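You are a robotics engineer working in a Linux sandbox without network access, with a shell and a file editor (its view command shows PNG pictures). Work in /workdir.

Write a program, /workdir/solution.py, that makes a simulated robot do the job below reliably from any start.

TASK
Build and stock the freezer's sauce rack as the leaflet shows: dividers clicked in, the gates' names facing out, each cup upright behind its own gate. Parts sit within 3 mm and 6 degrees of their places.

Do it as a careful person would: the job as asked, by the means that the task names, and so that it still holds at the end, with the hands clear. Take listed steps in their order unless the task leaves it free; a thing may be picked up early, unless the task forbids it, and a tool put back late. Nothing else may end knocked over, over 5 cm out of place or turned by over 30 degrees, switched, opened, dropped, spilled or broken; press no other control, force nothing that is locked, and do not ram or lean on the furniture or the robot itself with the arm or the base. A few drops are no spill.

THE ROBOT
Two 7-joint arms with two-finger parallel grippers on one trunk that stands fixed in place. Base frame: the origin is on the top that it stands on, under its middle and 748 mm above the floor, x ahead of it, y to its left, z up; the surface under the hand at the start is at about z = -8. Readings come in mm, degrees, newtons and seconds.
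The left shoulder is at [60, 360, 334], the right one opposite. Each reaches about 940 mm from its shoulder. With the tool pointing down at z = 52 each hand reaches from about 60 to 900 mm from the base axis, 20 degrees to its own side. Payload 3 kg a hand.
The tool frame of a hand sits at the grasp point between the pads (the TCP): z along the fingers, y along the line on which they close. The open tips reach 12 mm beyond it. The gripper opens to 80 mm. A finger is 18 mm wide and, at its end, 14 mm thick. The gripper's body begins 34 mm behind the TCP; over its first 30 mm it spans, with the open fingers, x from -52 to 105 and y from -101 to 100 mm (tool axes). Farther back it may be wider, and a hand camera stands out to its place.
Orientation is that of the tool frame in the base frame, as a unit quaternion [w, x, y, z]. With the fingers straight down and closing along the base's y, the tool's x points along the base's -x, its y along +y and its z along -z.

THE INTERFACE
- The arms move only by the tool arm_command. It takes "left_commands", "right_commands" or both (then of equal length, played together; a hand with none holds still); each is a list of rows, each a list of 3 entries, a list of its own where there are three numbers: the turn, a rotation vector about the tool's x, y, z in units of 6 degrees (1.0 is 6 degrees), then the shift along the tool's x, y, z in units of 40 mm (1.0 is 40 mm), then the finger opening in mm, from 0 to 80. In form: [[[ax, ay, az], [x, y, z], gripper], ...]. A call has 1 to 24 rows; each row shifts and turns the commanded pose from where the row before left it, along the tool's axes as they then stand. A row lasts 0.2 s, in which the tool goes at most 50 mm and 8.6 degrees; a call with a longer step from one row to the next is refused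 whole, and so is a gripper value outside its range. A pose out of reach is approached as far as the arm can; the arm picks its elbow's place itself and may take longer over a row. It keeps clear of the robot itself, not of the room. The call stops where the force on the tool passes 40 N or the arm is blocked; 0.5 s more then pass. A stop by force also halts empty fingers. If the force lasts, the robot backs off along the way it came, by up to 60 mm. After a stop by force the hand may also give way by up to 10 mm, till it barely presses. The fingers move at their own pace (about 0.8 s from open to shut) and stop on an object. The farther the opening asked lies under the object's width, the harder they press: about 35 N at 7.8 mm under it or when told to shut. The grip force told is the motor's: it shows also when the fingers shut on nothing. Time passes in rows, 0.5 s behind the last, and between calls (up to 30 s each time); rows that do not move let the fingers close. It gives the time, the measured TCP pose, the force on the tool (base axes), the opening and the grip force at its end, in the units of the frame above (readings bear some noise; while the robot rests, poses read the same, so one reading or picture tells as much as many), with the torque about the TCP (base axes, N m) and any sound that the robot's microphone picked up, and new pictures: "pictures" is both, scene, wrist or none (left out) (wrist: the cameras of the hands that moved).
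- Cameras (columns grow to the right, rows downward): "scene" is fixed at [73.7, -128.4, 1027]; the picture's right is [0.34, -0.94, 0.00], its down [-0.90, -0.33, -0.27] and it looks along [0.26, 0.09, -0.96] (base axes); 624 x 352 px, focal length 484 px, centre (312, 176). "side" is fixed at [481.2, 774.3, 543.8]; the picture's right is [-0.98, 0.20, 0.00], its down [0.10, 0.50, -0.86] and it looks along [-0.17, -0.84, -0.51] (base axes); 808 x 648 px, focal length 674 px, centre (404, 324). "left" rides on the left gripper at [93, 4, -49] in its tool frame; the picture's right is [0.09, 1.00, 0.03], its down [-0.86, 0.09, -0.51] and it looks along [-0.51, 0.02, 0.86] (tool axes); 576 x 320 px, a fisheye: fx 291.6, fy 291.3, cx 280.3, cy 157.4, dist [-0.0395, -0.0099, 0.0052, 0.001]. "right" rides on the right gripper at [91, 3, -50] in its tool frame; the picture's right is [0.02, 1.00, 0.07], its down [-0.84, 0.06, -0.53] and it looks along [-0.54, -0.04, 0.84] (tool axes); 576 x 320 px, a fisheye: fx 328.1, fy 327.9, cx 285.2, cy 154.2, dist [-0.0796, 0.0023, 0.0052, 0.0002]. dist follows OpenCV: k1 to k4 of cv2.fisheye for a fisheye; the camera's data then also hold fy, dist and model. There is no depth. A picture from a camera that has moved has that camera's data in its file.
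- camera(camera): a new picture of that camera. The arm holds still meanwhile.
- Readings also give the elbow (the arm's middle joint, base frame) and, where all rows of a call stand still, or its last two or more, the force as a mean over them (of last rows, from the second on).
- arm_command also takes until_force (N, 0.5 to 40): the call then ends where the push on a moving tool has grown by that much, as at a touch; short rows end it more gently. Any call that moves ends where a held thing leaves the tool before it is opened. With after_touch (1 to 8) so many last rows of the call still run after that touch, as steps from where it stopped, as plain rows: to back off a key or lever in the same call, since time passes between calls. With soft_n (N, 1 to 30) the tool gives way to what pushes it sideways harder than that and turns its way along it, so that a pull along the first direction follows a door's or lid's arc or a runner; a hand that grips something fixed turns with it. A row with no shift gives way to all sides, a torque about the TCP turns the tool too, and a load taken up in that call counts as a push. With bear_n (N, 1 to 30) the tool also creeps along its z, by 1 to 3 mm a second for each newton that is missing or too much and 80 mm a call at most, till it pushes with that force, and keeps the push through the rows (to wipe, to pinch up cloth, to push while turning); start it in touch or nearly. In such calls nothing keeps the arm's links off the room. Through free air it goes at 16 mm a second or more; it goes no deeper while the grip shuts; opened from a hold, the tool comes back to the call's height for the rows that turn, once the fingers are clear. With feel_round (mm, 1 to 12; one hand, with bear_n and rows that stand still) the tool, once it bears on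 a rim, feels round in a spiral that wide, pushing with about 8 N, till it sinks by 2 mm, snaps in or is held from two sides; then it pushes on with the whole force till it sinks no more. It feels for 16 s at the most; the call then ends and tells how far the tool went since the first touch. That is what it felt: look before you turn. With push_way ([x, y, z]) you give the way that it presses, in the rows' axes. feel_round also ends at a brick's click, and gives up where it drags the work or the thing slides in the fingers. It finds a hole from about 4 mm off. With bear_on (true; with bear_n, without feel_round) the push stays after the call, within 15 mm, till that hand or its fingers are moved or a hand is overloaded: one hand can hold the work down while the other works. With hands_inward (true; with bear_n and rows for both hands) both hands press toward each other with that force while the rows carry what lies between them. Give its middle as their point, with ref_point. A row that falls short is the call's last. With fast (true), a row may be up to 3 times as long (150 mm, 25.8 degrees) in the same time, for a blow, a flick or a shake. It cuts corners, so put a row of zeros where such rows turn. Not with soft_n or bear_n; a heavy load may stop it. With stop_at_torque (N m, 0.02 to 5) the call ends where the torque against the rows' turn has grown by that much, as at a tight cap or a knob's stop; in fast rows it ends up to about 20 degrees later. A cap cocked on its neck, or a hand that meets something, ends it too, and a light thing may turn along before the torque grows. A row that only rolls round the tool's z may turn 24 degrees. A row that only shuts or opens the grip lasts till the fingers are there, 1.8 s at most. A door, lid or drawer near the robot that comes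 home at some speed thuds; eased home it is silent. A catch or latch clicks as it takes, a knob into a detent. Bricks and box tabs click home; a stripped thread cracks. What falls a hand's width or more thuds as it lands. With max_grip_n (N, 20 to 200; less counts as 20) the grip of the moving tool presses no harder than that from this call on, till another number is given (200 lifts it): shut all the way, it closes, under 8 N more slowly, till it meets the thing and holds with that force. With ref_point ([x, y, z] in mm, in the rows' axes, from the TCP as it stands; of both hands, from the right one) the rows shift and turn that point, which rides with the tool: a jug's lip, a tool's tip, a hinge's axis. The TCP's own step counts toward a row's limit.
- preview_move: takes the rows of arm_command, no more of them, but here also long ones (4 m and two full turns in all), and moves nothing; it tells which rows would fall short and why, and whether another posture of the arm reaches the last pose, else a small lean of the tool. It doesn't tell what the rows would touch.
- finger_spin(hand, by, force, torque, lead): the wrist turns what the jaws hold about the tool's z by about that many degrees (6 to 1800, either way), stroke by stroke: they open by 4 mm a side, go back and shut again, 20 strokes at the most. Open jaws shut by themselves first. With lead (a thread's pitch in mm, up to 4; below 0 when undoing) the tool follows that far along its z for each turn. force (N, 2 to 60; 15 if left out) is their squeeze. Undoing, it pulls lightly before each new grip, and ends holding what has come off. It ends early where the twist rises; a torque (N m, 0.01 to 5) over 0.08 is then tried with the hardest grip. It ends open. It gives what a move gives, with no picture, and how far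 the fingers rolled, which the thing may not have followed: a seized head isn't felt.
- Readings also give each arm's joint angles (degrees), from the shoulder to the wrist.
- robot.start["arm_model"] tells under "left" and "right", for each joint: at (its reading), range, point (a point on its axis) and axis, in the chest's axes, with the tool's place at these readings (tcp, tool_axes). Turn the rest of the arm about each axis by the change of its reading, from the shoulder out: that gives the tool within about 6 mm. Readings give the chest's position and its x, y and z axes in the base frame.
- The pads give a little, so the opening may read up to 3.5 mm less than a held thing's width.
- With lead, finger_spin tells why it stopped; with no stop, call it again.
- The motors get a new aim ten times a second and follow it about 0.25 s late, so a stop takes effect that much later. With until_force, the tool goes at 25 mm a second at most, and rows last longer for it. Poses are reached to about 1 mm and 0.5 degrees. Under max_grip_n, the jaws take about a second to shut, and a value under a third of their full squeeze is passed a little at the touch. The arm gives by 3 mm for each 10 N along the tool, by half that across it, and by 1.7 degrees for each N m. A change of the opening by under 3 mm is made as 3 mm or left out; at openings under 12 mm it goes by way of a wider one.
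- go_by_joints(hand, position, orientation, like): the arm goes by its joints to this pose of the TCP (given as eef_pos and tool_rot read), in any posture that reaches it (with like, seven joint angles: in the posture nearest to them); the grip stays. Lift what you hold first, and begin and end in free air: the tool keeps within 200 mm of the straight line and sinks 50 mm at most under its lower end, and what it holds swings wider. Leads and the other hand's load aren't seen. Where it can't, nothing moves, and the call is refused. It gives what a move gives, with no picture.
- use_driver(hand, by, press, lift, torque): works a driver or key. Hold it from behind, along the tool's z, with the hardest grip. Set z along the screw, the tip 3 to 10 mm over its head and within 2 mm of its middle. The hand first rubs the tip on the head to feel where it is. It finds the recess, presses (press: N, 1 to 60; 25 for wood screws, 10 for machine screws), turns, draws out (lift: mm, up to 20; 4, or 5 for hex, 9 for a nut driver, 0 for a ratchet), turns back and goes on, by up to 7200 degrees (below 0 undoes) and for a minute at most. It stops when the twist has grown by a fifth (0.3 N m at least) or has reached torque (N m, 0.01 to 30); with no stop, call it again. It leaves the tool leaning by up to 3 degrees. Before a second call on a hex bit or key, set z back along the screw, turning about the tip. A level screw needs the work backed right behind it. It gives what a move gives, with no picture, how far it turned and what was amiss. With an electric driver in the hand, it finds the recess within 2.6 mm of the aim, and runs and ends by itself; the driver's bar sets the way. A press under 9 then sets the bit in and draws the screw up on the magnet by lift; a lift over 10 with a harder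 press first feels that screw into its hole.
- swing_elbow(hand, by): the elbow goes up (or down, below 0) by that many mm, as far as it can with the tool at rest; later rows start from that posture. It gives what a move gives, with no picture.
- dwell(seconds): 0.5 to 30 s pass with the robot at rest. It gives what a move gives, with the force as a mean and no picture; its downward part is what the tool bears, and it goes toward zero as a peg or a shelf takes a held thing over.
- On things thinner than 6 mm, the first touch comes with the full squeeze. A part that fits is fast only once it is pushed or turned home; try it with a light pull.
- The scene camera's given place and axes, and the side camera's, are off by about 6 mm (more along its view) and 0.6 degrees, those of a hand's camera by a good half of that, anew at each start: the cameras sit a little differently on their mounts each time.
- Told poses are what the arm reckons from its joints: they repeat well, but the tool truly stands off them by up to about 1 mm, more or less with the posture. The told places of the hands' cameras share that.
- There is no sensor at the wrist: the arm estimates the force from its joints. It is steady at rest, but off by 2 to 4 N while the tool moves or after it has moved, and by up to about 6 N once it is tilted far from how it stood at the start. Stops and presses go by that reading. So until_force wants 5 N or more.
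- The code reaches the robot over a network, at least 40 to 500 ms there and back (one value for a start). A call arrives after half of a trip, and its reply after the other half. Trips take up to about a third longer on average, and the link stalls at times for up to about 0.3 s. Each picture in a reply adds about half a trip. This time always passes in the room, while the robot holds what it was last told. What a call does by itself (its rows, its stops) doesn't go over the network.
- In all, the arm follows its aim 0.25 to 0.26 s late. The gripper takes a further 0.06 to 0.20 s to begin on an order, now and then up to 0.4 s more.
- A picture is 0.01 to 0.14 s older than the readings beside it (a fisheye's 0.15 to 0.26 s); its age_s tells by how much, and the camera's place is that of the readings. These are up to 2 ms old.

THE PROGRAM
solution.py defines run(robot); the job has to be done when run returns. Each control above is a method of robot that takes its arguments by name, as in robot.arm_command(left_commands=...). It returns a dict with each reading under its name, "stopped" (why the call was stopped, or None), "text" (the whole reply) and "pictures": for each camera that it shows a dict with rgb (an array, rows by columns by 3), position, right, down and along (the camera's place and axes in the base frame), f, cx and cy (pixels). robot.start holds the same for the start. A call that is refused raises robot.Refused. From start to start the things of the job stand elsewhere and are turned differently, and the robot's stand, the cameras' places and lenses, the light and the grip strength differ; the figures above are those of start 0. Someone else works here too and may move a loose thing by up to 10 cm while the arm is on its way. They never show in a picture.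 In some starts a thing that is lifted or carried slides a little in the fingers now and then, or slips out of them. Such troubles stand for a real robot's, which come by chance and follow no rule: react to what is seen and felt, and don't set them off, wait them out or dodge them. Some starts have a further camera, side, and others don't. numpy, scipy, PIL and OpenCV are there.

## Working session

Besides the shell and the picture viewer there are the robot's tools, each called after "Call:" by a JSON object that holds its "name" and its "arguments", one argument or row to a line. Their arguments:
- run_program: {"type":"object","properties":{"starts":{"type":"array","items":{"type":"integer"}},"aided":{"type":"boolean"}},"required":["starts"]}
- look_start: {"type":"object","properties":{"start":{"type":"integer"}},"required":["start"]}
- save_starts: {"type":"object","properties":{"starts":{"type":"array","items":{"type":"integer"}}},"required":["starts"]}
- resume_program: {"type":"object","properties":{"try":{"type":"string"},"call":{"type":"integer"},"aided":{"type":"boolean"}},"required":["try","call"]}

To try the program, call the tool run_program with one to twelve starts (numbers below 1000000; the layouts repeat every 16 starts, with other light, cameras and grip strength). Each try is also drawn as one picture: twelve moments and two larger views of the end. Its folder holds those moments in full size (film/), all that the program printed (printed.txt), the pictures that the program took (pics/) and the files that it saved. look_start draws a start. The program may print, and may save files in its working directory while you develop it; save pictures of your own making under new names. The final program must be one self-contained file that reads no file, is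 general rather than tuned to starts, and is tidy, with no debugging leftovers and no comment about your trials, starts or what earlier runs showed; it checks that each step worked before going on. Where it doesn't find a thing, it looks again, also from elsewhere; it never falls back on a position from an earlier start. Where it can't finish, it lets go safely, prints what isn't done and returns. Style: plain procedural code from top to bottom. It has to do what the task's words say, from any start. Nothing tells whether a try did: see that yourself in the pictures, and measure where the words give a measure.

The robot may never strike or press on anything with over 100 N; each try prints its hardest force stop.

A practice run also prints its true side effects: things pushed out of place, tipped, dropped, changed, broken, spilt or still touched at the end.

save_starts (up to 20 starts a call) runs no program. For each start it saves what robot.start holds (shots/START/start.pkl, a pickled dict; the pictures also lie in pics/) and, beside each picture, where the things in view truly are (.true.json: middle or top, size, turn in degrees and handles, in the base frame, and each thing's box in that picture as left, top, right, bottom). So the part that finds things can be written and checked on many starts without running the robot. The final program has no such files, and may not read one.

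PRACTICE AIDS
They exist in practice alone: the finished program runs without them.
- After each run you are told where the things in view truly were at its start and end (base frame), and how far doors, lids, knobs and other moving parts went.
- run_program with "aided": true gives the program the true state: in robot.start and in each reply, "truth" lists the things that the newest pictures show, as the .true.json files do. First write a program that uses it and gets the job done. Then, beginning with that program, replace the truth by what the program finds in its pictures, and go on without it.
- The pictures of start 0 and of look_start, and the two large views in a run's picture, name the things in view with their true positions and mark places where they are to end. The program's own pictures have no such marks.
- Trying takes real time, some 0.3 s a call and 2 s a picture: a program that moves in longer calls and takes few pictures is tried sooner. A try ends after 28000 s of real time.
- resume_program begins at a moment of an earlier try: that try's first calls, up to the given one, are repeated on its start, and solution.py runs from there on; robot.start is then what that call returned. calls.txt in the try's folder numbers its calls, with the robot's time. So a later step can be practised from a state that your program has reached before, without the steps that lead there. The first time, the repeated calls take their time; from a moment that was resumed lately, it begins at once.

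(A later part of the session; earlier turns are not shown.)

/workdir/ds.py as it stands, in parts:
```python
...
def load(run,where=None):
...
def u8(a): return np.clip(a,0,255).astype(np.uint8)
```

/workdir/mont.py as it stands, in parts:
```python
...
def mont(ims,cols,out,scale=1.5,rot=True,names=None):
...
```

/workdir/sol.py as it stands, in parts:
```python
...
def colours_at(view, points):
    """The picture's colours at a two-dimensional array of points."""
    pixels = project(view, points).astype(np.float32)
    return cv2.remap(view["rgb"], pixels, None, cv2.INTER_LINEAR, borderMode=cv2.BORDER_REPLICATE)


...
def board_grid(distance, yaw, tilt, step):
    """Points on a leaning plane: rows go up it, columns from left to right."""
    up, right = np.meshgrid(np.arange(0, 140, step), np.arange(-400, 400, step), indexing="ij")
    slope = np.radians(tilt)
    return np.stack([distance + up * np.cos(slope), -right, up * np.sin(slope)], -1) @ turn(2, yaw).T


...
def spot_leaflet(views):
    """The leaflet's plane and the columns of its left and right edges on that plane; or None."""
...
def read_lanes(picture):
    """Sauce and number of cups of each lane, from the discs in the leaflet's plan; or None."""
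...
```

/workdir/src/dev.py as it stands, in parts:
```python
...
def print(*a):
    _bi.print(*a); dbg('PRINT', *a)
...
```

View /workdir/v/a.png

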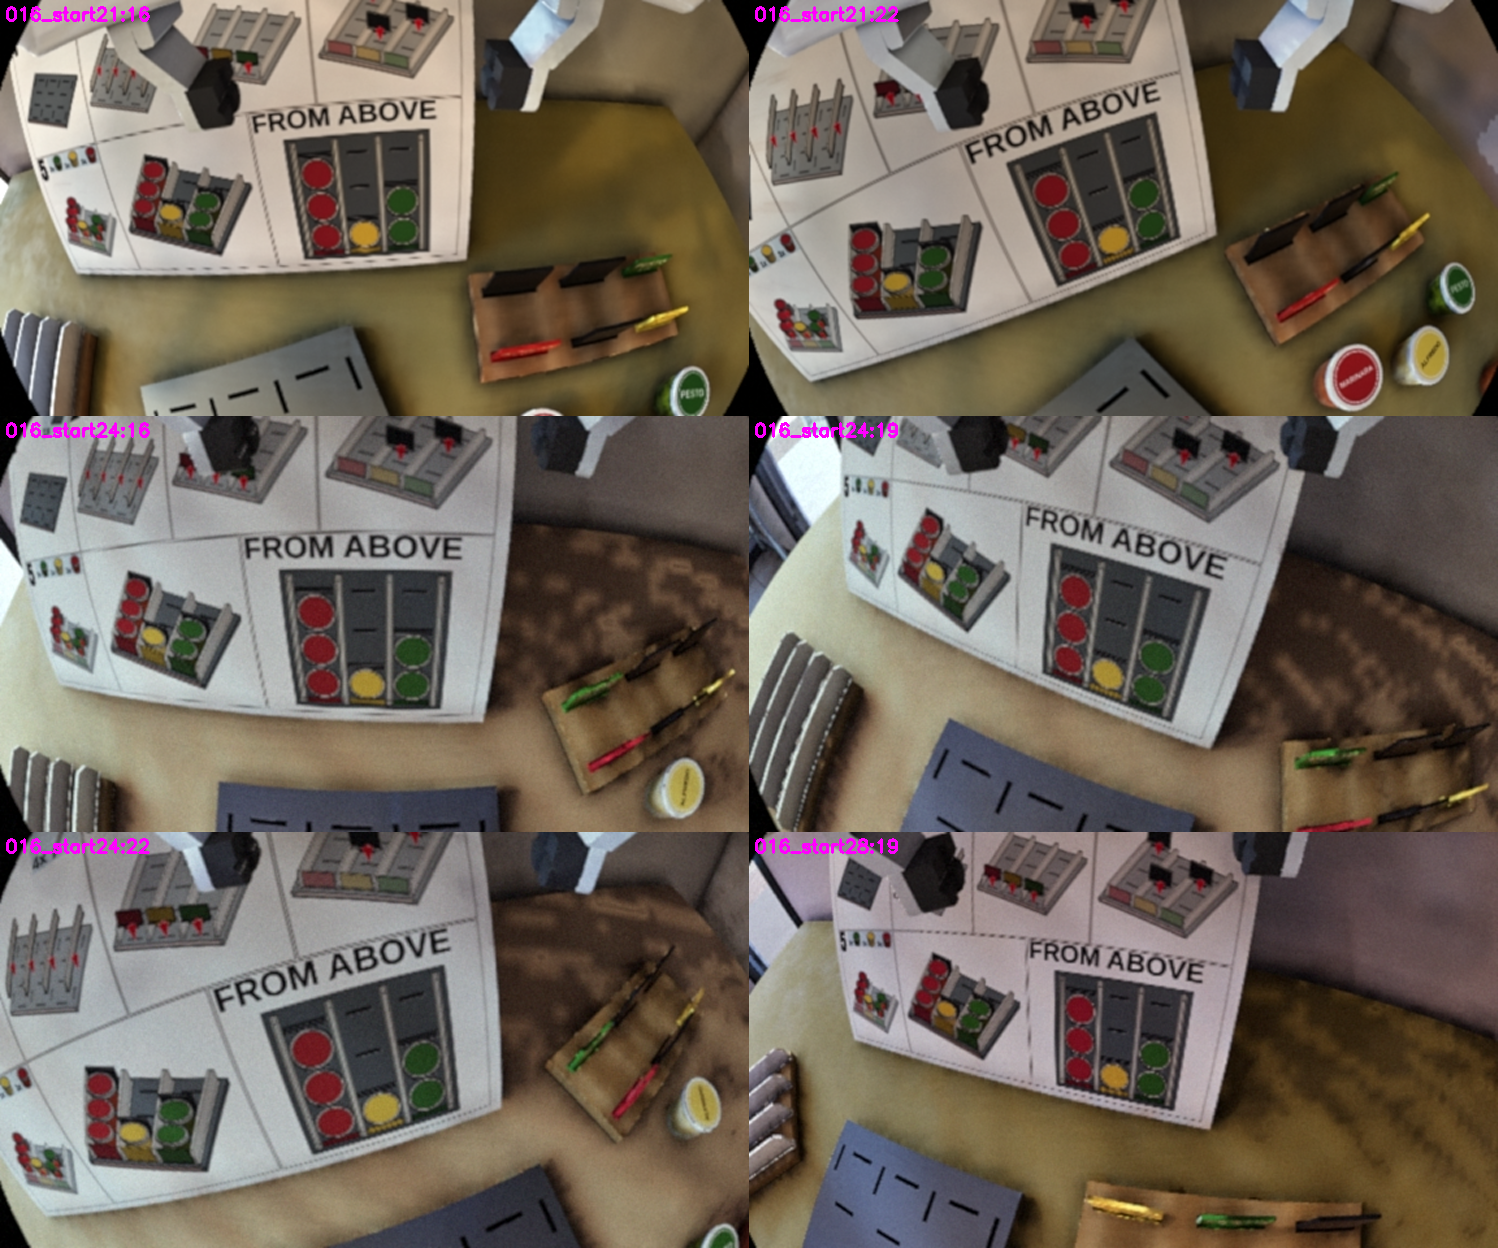

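```bash
cd /workdir && cat fa.py | head -40; cat mont.py; cat ed.py; ls runs | tr '\n' ' '
```

```text
# replays of find_again
from ds import *
import re,sys,sol
def draw(v,p,size=(300,220),col=(255,0,255)):
    im=u8(v['rgb']).copy()
    if p['kind']=='cup': L=[np.array([turn(1,a)@(r,-d,0) for a in range(0,361,10)]) for r,d in((CUP_RADIUS,0),(21,40))]
    else: o=outline(p['kind'],40)[0];o[over_tab(p['kind'],o[:,0])&(o[:,1]==0),1]=-TAB;L=[o]
    k=1 if p['kind']=='divider' else 1.6
    c=project(v,body_points(p).mean(0));im=cv2.resize(im,None,fx=k,fy=k)
    for l in L: cv2.polylines(im,[(k*project(v,p['position']+state['scale']*l@p['axes'].T)+.5).astype(np.int32)],True,col,1)
    return cv2.getRectSubPix(im,size,(float(k*c[0]),float(k*c[1])))
def cases(run):
    V=load(run);S=pickle.load(open(f'runs/{run}/rec.pkl','rb'))['snaps'];C=[];cams=[]
    for l in open(f'runs/{run}/log.txt'):
        if ' camera ' in l: cams=cams+[int(l.split()[0])] if 'look<find_again' in l else []
        if l.startswith('SEEN'):
            m=re.match(r"SEEN \('(\w+) (\w+)', '(\w+)', array\((.*?)\), array\((.*?)\), np.float64\((.*?)\)",l)
            if m and cams:
                st=pickle.loads(S[cams[-1]-1]);vs=[v for v in V if v['n'] in cams];pos=np.array(eval(m[4]));y=np.array(eval(m[5]));c=pos+y*{'cup':-20,'gate':11,'stop':18,'divider':10.5}[m[2]]
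                T=[t for v in vs for t in v['truth'] or [] if t['name'].startswith(m[1]) and t['name'].endswith(m[2])]
                P0=st['parts'];part=None
                for k in sorted(S):
                    if cams[-1]<=k<cams[-1]+60:
                        ch=[a for a,b in zip(P0,pickle.loads(S[k])['parts']) if a.get('score')!=b.get('score')]
                        if ch: part=ch[0];break
                if part is None:
                    state.update(st);part=min([p for p in P0 if name_of(p)==m[1]+' '+m[2]],key=lambda p:(any(norm((t['centre']-p['position'])[:2])<4 for v in V if v['n']>cams[0]-30 for t in v['truth'] or []),not any(p is q for q in loose_parts())))
                C.append(dict(run=run,n=cams[-1],state=st,views=vs,part=part,mid=c,score=float(m[6]),truth=min(T,key=lambda t:norm(t['centre']-c)) if T else None))
            cams=[]
    return C
if __name__=='__main__':
    ims=[];N=[]
    for a in sys.argv[1:]:
        run,ns=a.split(':');C={c['n']:c for c in cases(run)}
        for n in map(int,ns.split(',')):
            c=C[n];state.update(c['state']);p=spot_lost(c['views'],c['part'],c['part'],c['mid'],45)
            print(a,n,round(p['score'],2),body_points(p).mean(0),c['truth'] and [c['truth'][k] for k in('centre','tilt','foot_top_z')],round(state['origin'][2]))
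            ims+=[draw(v,p) for v in (c['views']*2)[:3]];N+=[f'{run[9:]}:{n}']*3
    mont(ims,6,'v/a.png',1,names=N)
import pickle,cv2,numpy as np,sys
def mont(ims,cols,out,scale=1.5,rot=True,names=None):
    L=[]
    for i,im in enumerate(ims):
        im=np.ascontiguousarray(im[::-1,::-1,::-1] if rot else im[:,:,::-1])
        im=cv2.resize(im,None,fx=scale,fy=scale,interpolation=cv2.INTER_CUBIC if scale>=1 else cv2.INTER_AREA)
        if names: cv2.putText(im,str(names[i]),(5,20),0,0.6,(255,0,255),2)
        L.append(im)
    H=max(i.shape[0] for i in L);W=max(i.shape[1] for i in L)
    L=[cv2.copyMakeBorder(i,0,H-i.shape[0],0,W-i.shape[1],0) for i in L]
    while len(L)%cols: L.append(np.zeros_like(L[0]))
    cv2.imwrite(out,np.vstack([np.hstack(L[j:j+cols]) for j in range(0,len(L),cols)]))
if __name__=='__main__':
    P=pickle.load(open(sys.argv[1],'rb'))
    D={p[0]:p[1] for p in P}
    n=sys.argv[3].split(',')
    mont([D[k]['rgb'] for k in n],2,sys.argv[2],float(sys.argv[4]) if len(sys.argv)>4 else 1.5,names=n)
def sub(f, a, b, n=1):
    p = '/workdir/src/' + f; s = open(p).read()
    assert s.count(a) >= 1 and (n == 0 or s.count(a) == n), (f, s.count(a), a[:60])
    open(p, 'w').write(s.replace(a, b))
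def func(f, name, new):
    import re
    p = '/workdir/src/' + f; s = open(p).read()
    m = re.search(r'^def %s\(.*?(?=\n\n\n|\Z)' % name, s, re.S | re.M); assert m, name
    new = new.strip('\n')
    open(p, 'w').write(s[:m.start()] + new + s[m.end():] if new else s[:m.start()] + s[m.end() + 3:])
002_start0 003_start0 004_start0 005_start0 007_start0 008_start0 009_start0 009_start12 009_start5 010_start1 010_start12 010_start13 010_start2 010_start3 010_start4 010_start6 010_start7 010_start8 010_start9 011_start6 012_start6 013_start1 013_start10 013_start11 013_start13 013_start14 013_start15 013_start4 013_start5 013_start7 014_start0 015_start16 015_start17 015_start18 015_start22 015_start25 015_start27 016_start19 016_start20 016_start21 016_start23 016_start24 016_start26 016_start28 016_start29 
```

```bash
cd /workdir && cat ds.py; cat > t20.py <<'E'
# leaflet replay
from ds import *
import sys,os,glob,sol
out={}
for run in sorted(os.listdir('runs')):
    if run<'013':continue
    V=[v for v in load(run) if 'read_leaflet' in v['where']]
    if len(V)<5: print(run,'few');continue
    f=spot_leaflet(V[:3])
    (d,yaw,tilt),l,r=f
    plan=board_grid(d,yaw,tilt,1)[:, r-(r-l)//3:r]
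    R=[read_lanes(colours_at(v,plan)) for v in V[3:]]
    print(run,np.round(f[0],1),l,r,r-l,[x and ''.join(a[0]+str(b) for a,b in x) for x in R])
    out[run]=(f,[colours_at(v,board_grid(d,yaw,tilt,1)) for v in V])
pickle.dump(out,open('v/leaf.pkl','wb'))
E
OMP_NUM_THREADS=1 python3 t20.py
```

```text
import pickle,glob,numpy as np,importlib,cv2
import sol
from sol import *
np.set_printoptions(suppress=True,linewidth=200,precision=1)
def load(run,where=None):
    d=pickle.load(open(f'runs/{run}/rec.pkl','rb'));state.clear();state.update(d['state']);V=[]
    for r in d['rec']:
        p=r['pic']
        state['reading']=r['reading']
        v=as_view(r['camera'],p) if r['camera'] in HANDS else dict(p,camera=r['camera'],rgb=p['rgb'].astype(np.float32),position=np.array(p['position'],float),axes=np.array([p['right'],p['down'],p['along']],float))
        V.append(dict(v,n=r['n'],where=r['where'],truth=r['truth'],reading=r['reading']))
    state['reading']=d['rec'][0]['reading']
    return [v for v in V if where is None or where in v['where']]
def runs(pat): return [p.split('/')[1] for p in sorted(glob.glob(f'runs/{pat}/rec.pkl'),key=lambda p:(p[:8],int(p.split('start')[1].split('/')[0])))]
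def truth0(V,upto=90):
    T={}
    for v in V:
        if v['n']<upto:
            for t in v['truth']:
                if not any(k[0]==t['name'] and norm(np.subtract(k[1],t['centre']))<8 for k in T): T[(t['name'],tuple(t['centre']))]=t
    return list(T.values())
from mont import mont
def u8(a): return np.clip(a,0,255).astype(np.uint8)
013_start1 [544.6  12.3  60.3] 210 645 435 ['r3y1g2', 'r3y1g2']
013_start10 [550.8   2.8  59.9] 223 678 455 ['r3y1g2', 'r3y1g2']
013_start11 [457.4   5.3  60.2] 140 560 420 ['r3y1g2', 'r3y1g2']
013_start13 [493.9  15.1  60. ] 253 707 454 ['r3y1g2', 'r3y1g2', 'r3y1g2', 'r3y1g2', 'r3y1g2', 'r3y1g2', 'r3y1g2', 'r3y1g2', 'r3y1g2']
013_start14 [547.9   2.9  60. ] 215 667 452 ['r3y1g2', 'r3y1g2']
013_start15 [536.4   7.4  59.8] 226 621 395 ['r3y1g2', 'r3y1g2']
013_start4 [527.9  11.1  59.9] 205 648 443 ['r3y1g2', 'r3y1g2']
013_start5 [524.1  -4.8  60.2] 180 629 449 ['r3y1g2', 'r3y1g2']
013_start7 [516.5   4.1  59.5] 277 703 426 ['r3y1g2', 'r3y1g2']
014_start0 few
015_start16 [519.2   7.6  60.3] 258 693 435 ['r3y1g2', 'r3y1g2', 'r3y1g2']
015_start17 [546.1  11.9  60.1] 204 641 437 ['r3y1g2', 'r3y1g2']
015_start18 [479.3  11.2  60.3] 178 578 400 ['r3y1g2', 'r3y1g2']
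015_start22 [505.5   9.8  60.2] 125 568 443 ['r3y1g2', 'r3y1g2']
015_start25 [514.9   7.3  60. ] 297 708 411 ['r3y1g2', 'r3y1g2']
015_start27 [457.4   5.1  60.4] 139 559 420 ['r3y1g2', 'r3y1g2']
016_start19 [544.  -10.6  60. ] 249 646 397 ['r3y1g2', 'r3y1g2']
016_start20 [530.6  11.   59.9] 203 649 446 ['r3y1g2', 'r3y1g2']
016_start21 [517.8  -5.2  58.4] 177 624 447 ['r3y1g2', 'r3y1g2', 'r3y1g2']
016_start23 [517.8   4.1  59.8] 276 703 427 ['r3y1g2', 'r3y1g2']
016_start24 [497.8   5.9  60.1] 134 586 452 ['r3y1g2', 'r3y1g2', 'r3y1g2']
016_start26 [549.2   3.1  59.5] 226 681 455 ['r3y1g2', 'r3y1g2']
016_start28 [535.7   8.6  59.5] 267 674 407 ['r3y1g2', 'r3y1g2', 'r3y1g2', 'r3y1g2']
016_start29 [494.9  14.9  60.2] 251 705 454 ['r3y1g2', 'r3y1g2']
```

```bash
cd /workdir && sed -i 's/def load(run,where=None):/def load(run,where=None,raw=False):/; s/state.update(d\[.state.\]);V=\[\]/state.update(d["state"]);V=[]\n    if raw: state["mount"]={h:np.zeros(6) for h in HANDS}/' ds.py && sed -i 's/load(run) if/load(run,raw=True) if/' t20.py && OMP_NUM_THREADS=1 python3 t20.py | grep -v "\['r3y1g2', 'r3y1g2'\]"; cat > t21.py <<'E'
import pickle,numpy as np,cv2
from ds import *
o=pickle.load(open('v/leaf.pkl','rb'));ims=[];N=[]
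for run in ('016_start21','016_start24','016_start28','015_start16'):
    (pl,l,r),P=o[run]
    for p in (P[3:]*2)[:4]: ims.append(u8(p[::-1,r-(r-l)//3:r]));N.append(run[9:])
mont(ims,8,'v/a.png',1.3,rot=False,names=N)
E
python3 t21.py
```

```text
013_start13 [484.6  15.5  59.8] 259 710 451 [None, None, None, None, None, 'r3y1g2', None, None, None]
014_start0 few
015_start16 [527.8   8.7  60.3] 265 709 444 ['r3y2g2', 'r3y1g2', 'r3y1g2']
016_start21 [508.2  -6.   60.2] 176 613 437 [None, 'r3g2y1', 'r3g2y1']
016_start24 [505.2   6.8  60.7] 135 594 459 ['r3y2g2', 'r3y1g2', 'r3y2g2']
016_start28 [536.8   7.4  59.7] 253 659 406 [None, None, 'r3g2y1', 'r3g2y1']
```

View /workdir/v/a.png

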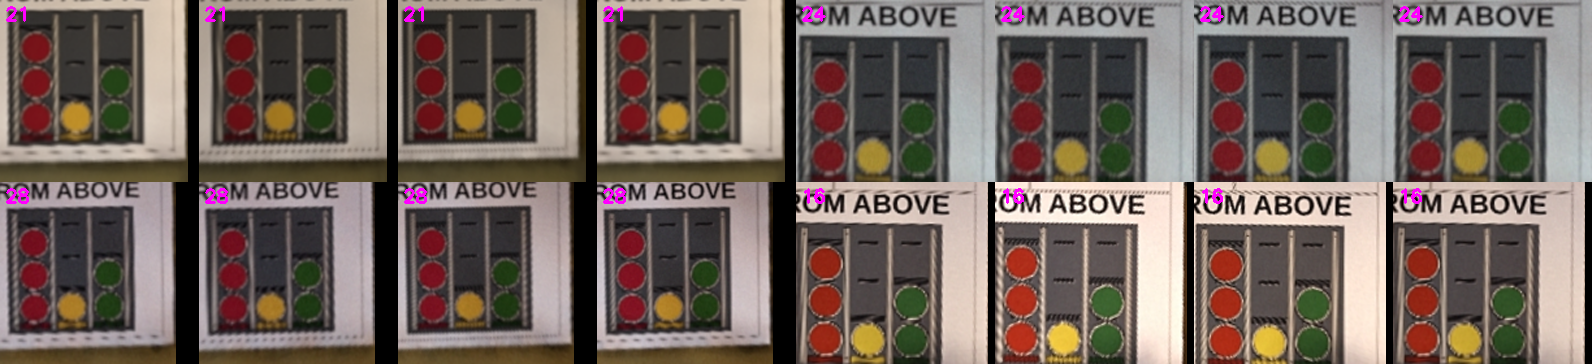

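```bash
cd /workdir && for s in 19 20 21 23 26 28 29; do echo "== $s"; python3 ev.py 016_start$s; done
```

```text
== 19
126 white divider seat seat l pick127 o3.7 DROP1.0 S150(wd 0.86 t0/0 e1) S161(wd 0.90 t0/0 e1)
180 white divider seat seat l pick181 o3.7 DROP0.17 S201(wd 0.98 t96/96 e1) S211(wd 0.98 t98/96 e0)
213 white divider fall pass l pick214 o39.2 hand221 o3.7 set232 snap
262 red gate seat seat r pick263 o3.7 DROP1.0 S284(rg 0.91 t18/22 e1) S295(rg 0.92 t20/22 e2)
476 green gate seat seat l pick477 o3.7 set482 follow503 check509 Crg[0.81]0.88 Cyg[0.88]0.97 Cgg[0.8]1.60
522 black stop seat seat r pick523 o3.7 DROP0.79 S543(bs 0.92 t93/94 e1) S554(bs 0.90 t93/94 e2)
556 black stop fall None r pick557 o54.6 lay564 S585(bs 0.99 t93/94 e1) S599(bs 0.99 t93/94 e0)
601 black stop fall pass r pick602 o50.6 hand609 o3.1 set620
645 black stop seat seat r pick646 o3.7 set651 follow659 check663 Cbs[0.85] Cbs[0.74] Cbs[0.75]
676 yellow cup seat seat l pick677 o51.0 DROP0.68 S707(yc 0.88 t0/0 e1) S720(yc 0.94 t0/0 e1)
722 yellow cup seat seat l pick723 S748(yc 0.86 t0/0 e1) S761(yc 0.94 t0/0 e1)
811 red cup seat seat l pick812 o50.8 DROP0.01 S- S841(rc 0.98 t0/0 e1) S848(rc 1.00 t0/0 e1)
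928 green cup seat seat l pick929 S947(gc 0.93 t0/0 e1) S958(gc 0.98 t0/0 e1)
1013 green cup seat seat l pick1014 o51.0 set1025 follow1037 check1043 Cyc[0.9] Crc[0.94] Crc[0.79] Crc[0.8] Cgc[0.88] Cgc[0.97]
== 20
109 white divider seat seat r pick110 o3.9 DROP0.67 S131(wd 0.99 t95/96 e0) S142(wd 0.99 t95/96 e1)
144 white divider fall pass r pick145 o39.8 hand152 o3.9 set161 snap
203 white divider seat seat r pick204 o3.9 DROP1.0 S227(wd 0.92 t0/0 e1) S237(wd 0.94 t0/0 e1)
259 red gate seat seat r pick260 S273(rg 0.95 t0/0 e3) S282(rg 0.98 t0/0 e2)
302 yellow gate seat seat r pick303 o3.9 DROP0.19 S322(yg 0.95 t95/96 e1) S331(yg 0.98 t96/96 e1)
333 yellow gate fall pass r pick334 o51.5 R hand340 o3.1 set353
364 green gate seat seat r pick365 o3.5 DROP0.97 S387(gg 0.84 t137/123 e7) S398(gg 0.87 t122/123 e3)
402 green gate fall pass l pick403 o51.9 hand409 o3.9 set420 follow429 check435 Crg[0.83]0.79 Cyg[0.88]0.85 Cgg[0.75]1.46
462 black stop seat seat r pick463 o3.9 DROP0.0 S481(bs 0.96 t0/0 e2) S490(bs 0.97 t0/0 e2)
507 black stop seat seat r pick508 o3.9 set513 follow521 check525 Cbs[0.7] Cbs[0.71] Cbs[0.65]
563 red cup seat seat r pick564 o51.9 DROP1.0 S591(rc 0.95 t0/0 e1) S602(rc 0.99 t0/0 e1)
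681 green cup seat seat l pick682 o51.9 DROP0.83 S712(gc 0.60 t80/81 e1) S725(gc 0.67 t79/81 e1)
727 green cup fall pass l pick728 o42.1 hand733 o50.7 set744
757 green cup seat seat r pick758 o51.9 set769 R R R R
786 green cup seat seat l pick787 o51.5 DROP1.0 S813(gc 0.59 t80/80 e1) S822(gc 0.63 t81/80 e1)
824 green cup fall pass r pick825 o42.5 hand830 o50.7 set840 follow852 check857 Cyc[0.92] Crc[0.96] Crc[0.81] Crc[0.95] Cgc[0.89] Cgc[0.89]
== 21
112 white divider seat seat r pick113 o3.8 DROP0.42 S134(wd 0.92 t172/6 e5) S145(wd 0.91 t180/6 e5)
147 white divider fall pass r pick148 o8.3 S165(wd 0.82 t0/6 e2) S176(wd 0.91 t180/6 e5)
178 white divider fall pass r pick179 o8.3 S196(wd 0.92 t104/100 e3) S207(wd 0.93 t104/100 e2)
209 white divider fall pass r pick210 o38.2 hand217 o3.8 set228 snap
317 yellow gate seat seat r pick318 o3.8 DROP0.61 S342(yg 0.84 t95/96 e2) S351(yg 0.94 t99/96 e2)
353 yellow gate roug None r pick354 o58.2 lay361 S378(yg 0.77 t95/96 e1) S394(yg 0.90 t96/96 e1)
398 yellow gate fall pass r pick399 o0.0 S417(yg 0.65 t95/96 e1) S429(yg 0.89 t96/96 e1)
434 yellow gate fall pass r pick435 o50.4 hand442 o3.8 set451 follow459 check465 Crg[0.79]0.73 Cgg[0.85]1.54 Cyg[0.81]0.64
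480 black stop seat seat r pick481 o3.8 DROP0.56 S499(bs 0.88 t93/94 e1) S508(bs 0.85 t93/94 e1)
510 black stop seat seat r pick511 o3.8 DROP0.98 S532(bs 0.61 t69/36 e152) S542(bs 0.37 t0/36 e167) S552(bs 0.54 t0/36 e21) S563(bs 0.59 t38/36 e2)
739 black stop seat seat r pick740 o3.8 DROP0.87 S762(bs 0.67 t92/35 e8) S771(bs 0.67 t172/35 e2)
773 black stop fall pass r pick774 o61.0 S791(bs 0.71 t0/37 e14) S800(bs 0.75 t34/37 e3)
PRINT Not done: a stop is out of reach. Not in the rack: black stop, green cup, green cup, red cup, red cup, red cup, yellow cup.
== 23
109 white divider seat seat r pick110 o3.7 DROP0.08 S131(wd 0.99 t95/96 e1) S141(wd 0.99 t95/96 e1)
145 white divider fall pass r pick146 o28.9 hand153 o3.7 set163 snap
206 white divider seat seat r pick207 o3.7 DROP0.22 S231(wd 0.82 t180/0 e5) S244(wd 0.77 t180/0 e5)
248 white divider fall pass l pick249 o3.7 hand255 o8.2 lay267 S285(wd 0.95 t96/96 e1) S294(wd 0.96 t96/96 e1)
296 white divider fall pass l pick297 o38.1 hand304 o3.7 set314 snap follow322
329 red gate seat seat r pick330 o3.7 DROP0.79 S351(rg 0.95 t95/90 e1) S360(rg 0.98 t95/90 e1)
362 red gate roug None r pick363 o57.1 lay370 S386(rg 0.98 t95/96 e1) S395(rg 0.99 t95/96 e1)
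397 red gate fall pass l pick398 o50.0 hand405 o3.7 set415
425 yellow gate seat seat r pick426 o3.7 set431 R
445 green gate seat seat l pick446 o3.7 set451 follow459 check465 Crg[0.84]0.99 Cyg[0.88]0.94 Cgg[0.81]1.50
494 black stop seat seat r pick495 o3.7 DROP0.25 S514(bs 0.80 t0/90 e6) S523(bs 0.86 t0/90 e6)
540 black stop seat seat r pick541 o3.7 DROP0.0 S560(bs 0.91 t20/23 e1) S569(bs 0.91 t22/23 e1)
571 black stop fall seat r pick572 o49.6 set578 follow613 set616 follow699 set702 lay785 S806(bs 0.99 t93/94 e2) S815(bs 0.99 t94/94 e2)
817 black stop fall pass l pick818 o50.0 hand825 o3.7 set835 follow843 check847 Cbs[0.63] Cbs[0.57] S871(bs 0.78 t90/90 e2) S880(bs 0.74 t0/90 e5) Cbs[0.69]
1018 green cup seat seat l pick1019 o49.0 DROP0.37 S1046(gc 0.45 t94/81 e4) S1059(gc 0.59 t77/81 e1)
1063 green cup fall seat r pick1064 o0.0 R R S1088(gc 0.40 t83/81 e177) S1101(gc 0.35 t0/81 e205) S1114(gc 0.57 t31/81 e44) S1125(gc 0.61 t73/81 e3)
1127 green cup fall pass l pick1128 o43.5 hand1133 o47.9 set1143
1187 green cup seat seat l pick1188 o49.0 DROP0.26 S1215(gc 0.47 t180/80 e2) S1224(gc 0.47 t169/80 e3) S1233(gc 0.48 t68/80 e14) S1242(gc 0.49 t104/80 e14) S1252(gc 0.47 t169/80 e3) S1264(gc 0.49 t101/80 e14) S1273(gc 0.74 t80/80 e1) S1282(gc 0.51 t102/80 e14) S1293(gc 0.50 t91/80 e3) S1304(gc 0.47 t103/80 e14) S1315(gc 0.39 t0/0 e99) S1326(gc 0.36 t0/0 e102) S1337(gc 0.34 t34/0 e199) S1349(gc 0.30 t28/0 e217) S1360(gc 0.25 t172/80 e90) S-
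PRINT Not done: a green cup was lost. Not in the rack: green cup.
== 26
112 white divider seat seat l pick113 o4.0 DROP0.64 S135(wd 0.72 t8/0 e4) S146(wd 0.75 t172/0 e5)
148 white divider fall pass r pick149 o8.2 hand155 o8.8 lay167 S188(wd 0.92 t96/96 e2) S198(wd 0.93 t96/96 e1)
200 white divider fall pass l pick201 o40.6 hand208 o4.0 set219 snap
280 red gate seat seat r pick281 o4.0 DROP0.0 S300(rg 0.88 t0/0 e1) S309(rg 0.92 t0/0 e2)
353 yellow gate seat seat r pick354 o4.0 DROP0.45 S373(yg 0.97 t95/96 e1) S386(yg 0.99 t96/96 e1)
388 yellow gate fall pass r pick389 S402(yg 0.96 t95/96 e1) S415(yg 0.99 t96/96 e1)
417 yellow gate fall pass r pick418 S431(yg 0.96 t96/96 e1) S444(yg 0.99 t96/96 e1)
446 yellow gate fall None r pick447 o52.6 lay454 S471(yg 0.82 t96/96 e1) S480(yg 0.87 t96/96 e1)
485 yellow gate fall pass r pick486 o53.2 hand492 o4.0 set502
511 green gate seat seat l pick512 o4.0 set517 follow525 check531 Crg[0.81]0.85 Cyg[0.87]0.79 Cgg[0.7]1.49
565 black stop seat seat r pick566 o4.0 DROP0.95 S586(bs 0.59 t32/0 e98) S596(bs 0.39 t0/0 e88) S606(bs 0.47 t0/113 e97) S617(bs 0.54 t172/113 e100) S626(bs 0.67 t22/113 e171) S638(bs 0.38 t0/113 e172) S647(bs 0.55 t0/0 e107) S656(bs 0.51 t105/0 e110) S667(bs 0.62 t112/113 e3) S678(bs 0.63 t81/113 e7)
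681 black stop fall pass l pick682 o4.0 hand688 o9.2 lay698 S713(bs 0.96 t93/94 e1) S722(bs 0.97 t93/94 e1)
724 black stop fall pass l pick725 o53.2 hand732 o4.0 set741
750 black stop seat seat r pick751 o4.0 set756 follow764 check769 Cbs[0.79] Cbs[0.63] Cbs[0.7]
784 yellow cup fetc stan l pick785 o52.8 SLIP795 S- S- S814(yc 0.88 t0/0 e4) S- S829(yc 0.65 t0/0 e5) S- S843(yc 0.57 t0/0 e6) S- S856(yc 0.32 t80/0 e596) S867(yc 0.45 t72/0 e438) S879(yc 0.27 t0/0 e526) S891(yc 0.23 t0/0 e470) S901(yc 0.25 t0/0 e650) S913(yc 0.26 t83/0 e714)
PRINT Not done: a yellow cup was lost. Not in the rack: yellow cup, red cup, red cup, red cup, green cup, green cup.
== 28
146 white divider seat seat r pick147 o3.9 DROP0.0 S167(wd 0.95 t0/0 e1) S176(wd 0.95 t0/0 e1)
215 red gate seat seat r pick216 o3.9 DROP1.0 S238(rg 0.84 t96/90 e3) S248(rg 0.88 t96/90 e3)
250 red gate fall None r pick251 o39.8 lay257 S273(rg 0.98 t96/96 e1) S282(rg 0.99 t96/96 e1)
284 red gate fall pass r pick285 o50.7 hand292 o3.9 set302
329 yellow gate seat seat r pick330 o3.4 set335 follow355 check360 Crg[0.83]0.69 Cgg[0.82]1.46 Cyg[0.84]0.55
374 black stop seat seat r pick375 o3.9 DROP0.0 S394(bs 0.78 t88/94 e2) S403(bs 0.68 t87/94 e3)
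405 black stop fall pass r pick406 o50.7 hand412 o4.2 set423
433 black stop seat seat r pick434 o3.9 DROP0.88 S456(bs 0.69 t103/94 e7) S465(bs 0.72 t92/94 e4)
467 black stop fall None r pick468 o50.1 lay474 S490(bs 0.94 t93/94 e1) S499(bs 0.94 t93/94 e2)
501 black stop fall pass r pick502 o50.7 hand509 o3.9 set518
528 black stop seat seat r pick529 o3.9 DROP0.58 S548(bs 0.50 t85/77 e5) S557(bs 0.52 t78/77 e5) S566(bs 0.50 t91/77 e6) S575(bs 0.44 t68/77 e18) S587(bs 0.54 t83/77 e2) S596(bs 0.60 t76/77 e4)
598 black stop fall None r pick599 o52.6 lay605 S620(bs 0.94 t94/94 e0) S629(bs 0.92 t94/94 e2)
631 black stop fall pass r pick632 o50.7 hand639 o3.9 set649 follow657 check662 Cbs[0.69] Cbs[0.59] S684(bs 0.70 t0/0 e1) S695(bs 0.76 t0/0 e3) Cbs[0.61]
698 black stop seat seat l pick699 o3.9 set704 follow712 check716 Cbs[0.75] Cbs[0.69] Cbs[0.57] S738(bs 0.64 t0/0 e1) S747(bs 0.61 t0/0 e0)
824 red cup seat seat l pick825 o50.1 DROP0.01 S859(rc 0.94 t0/0 e0) S871(rc 0.98 t0/0 e0)
873 red cup seat seat l pick874 o50.1 set885 R R R R R R R R
PRINT Not done: a cup is out of reach. Not in the rack: yellow cup.
== 29
110 white divider seat seat r pick111 o3.9 DROP0.41 S132(wd 0.99 t96/96 e1) S142(wd 0.99 t96/96 e2)
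144 white divider fall pass l pick145 o40.3 hand151 o3.9 set161 snap
212 white divider seat seat r pick213 o3.9 DROP0.1 S235(wd 0.72 t136/126 e9) S251(wd 0.80 t130/126 e3)
253 white divider fall pass l pick254 o27.7 S271(wd 0.67 t130/126 e3) S284(wd 0.80 t130/126 e4)
286 white divider fall pass l pick287 o26.0 S304(wd 0.77 t117/112 e2) S317(wd 0.83 t114/112 e1)
319 white divider fall pass l pick320 o0.0 S336(wd 0.82 t96/96 e1) S346(wd 0.88 t96/96 e1)
PRINT Not done: a divider is out of reach. Not in the rack: white divider, red gate, yellow gate, green gate, black stop, black stop, black stop, yell
```

```bash
cd /workdir && OMP_NUM_THREADS=1 python3 fa.py 016_start23:1224,1282,1059,523 016_start20:725,822
```

```text
016_start23:1224,1282,1059,523 1224 0.49 [ 372.9 -276.5   30.3] [[370.0, -274.0, 17.0], 80, [-16.0, 50.0]] 7
016_start23:1224,1282,1059,523 1282 0.49 [ 373.3 -277.1   30.2] [[370.0, -274.0, 17.0], 80, [-16.0, 50.0]] 7
016_start23:1224,1282,1059,523 1059 0.59 [ 192.3 -180.6   18.7] [[195.0, -184.0, 17.0], 81, [-23.0, 57.0]] 7
016_start23:1224,1282,1059,523 523 0.86 [ 461.7 -328.6   29.8] [[461.0, -328.0, 33.0], 90, [7.0, 58.0]] 7
016_start20:725,822 725 0.67 [ 301.4 -175.5   16.3] [[298.0, -177.0, 15.0], 81, [-26.0, 57.0]] 5
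016_start20:725,822 822 0.63 [ 432.6 -342.5   15.8] [[430.0, -341.0, 16.0], 80, [-25.0, 56.0]] 5
```

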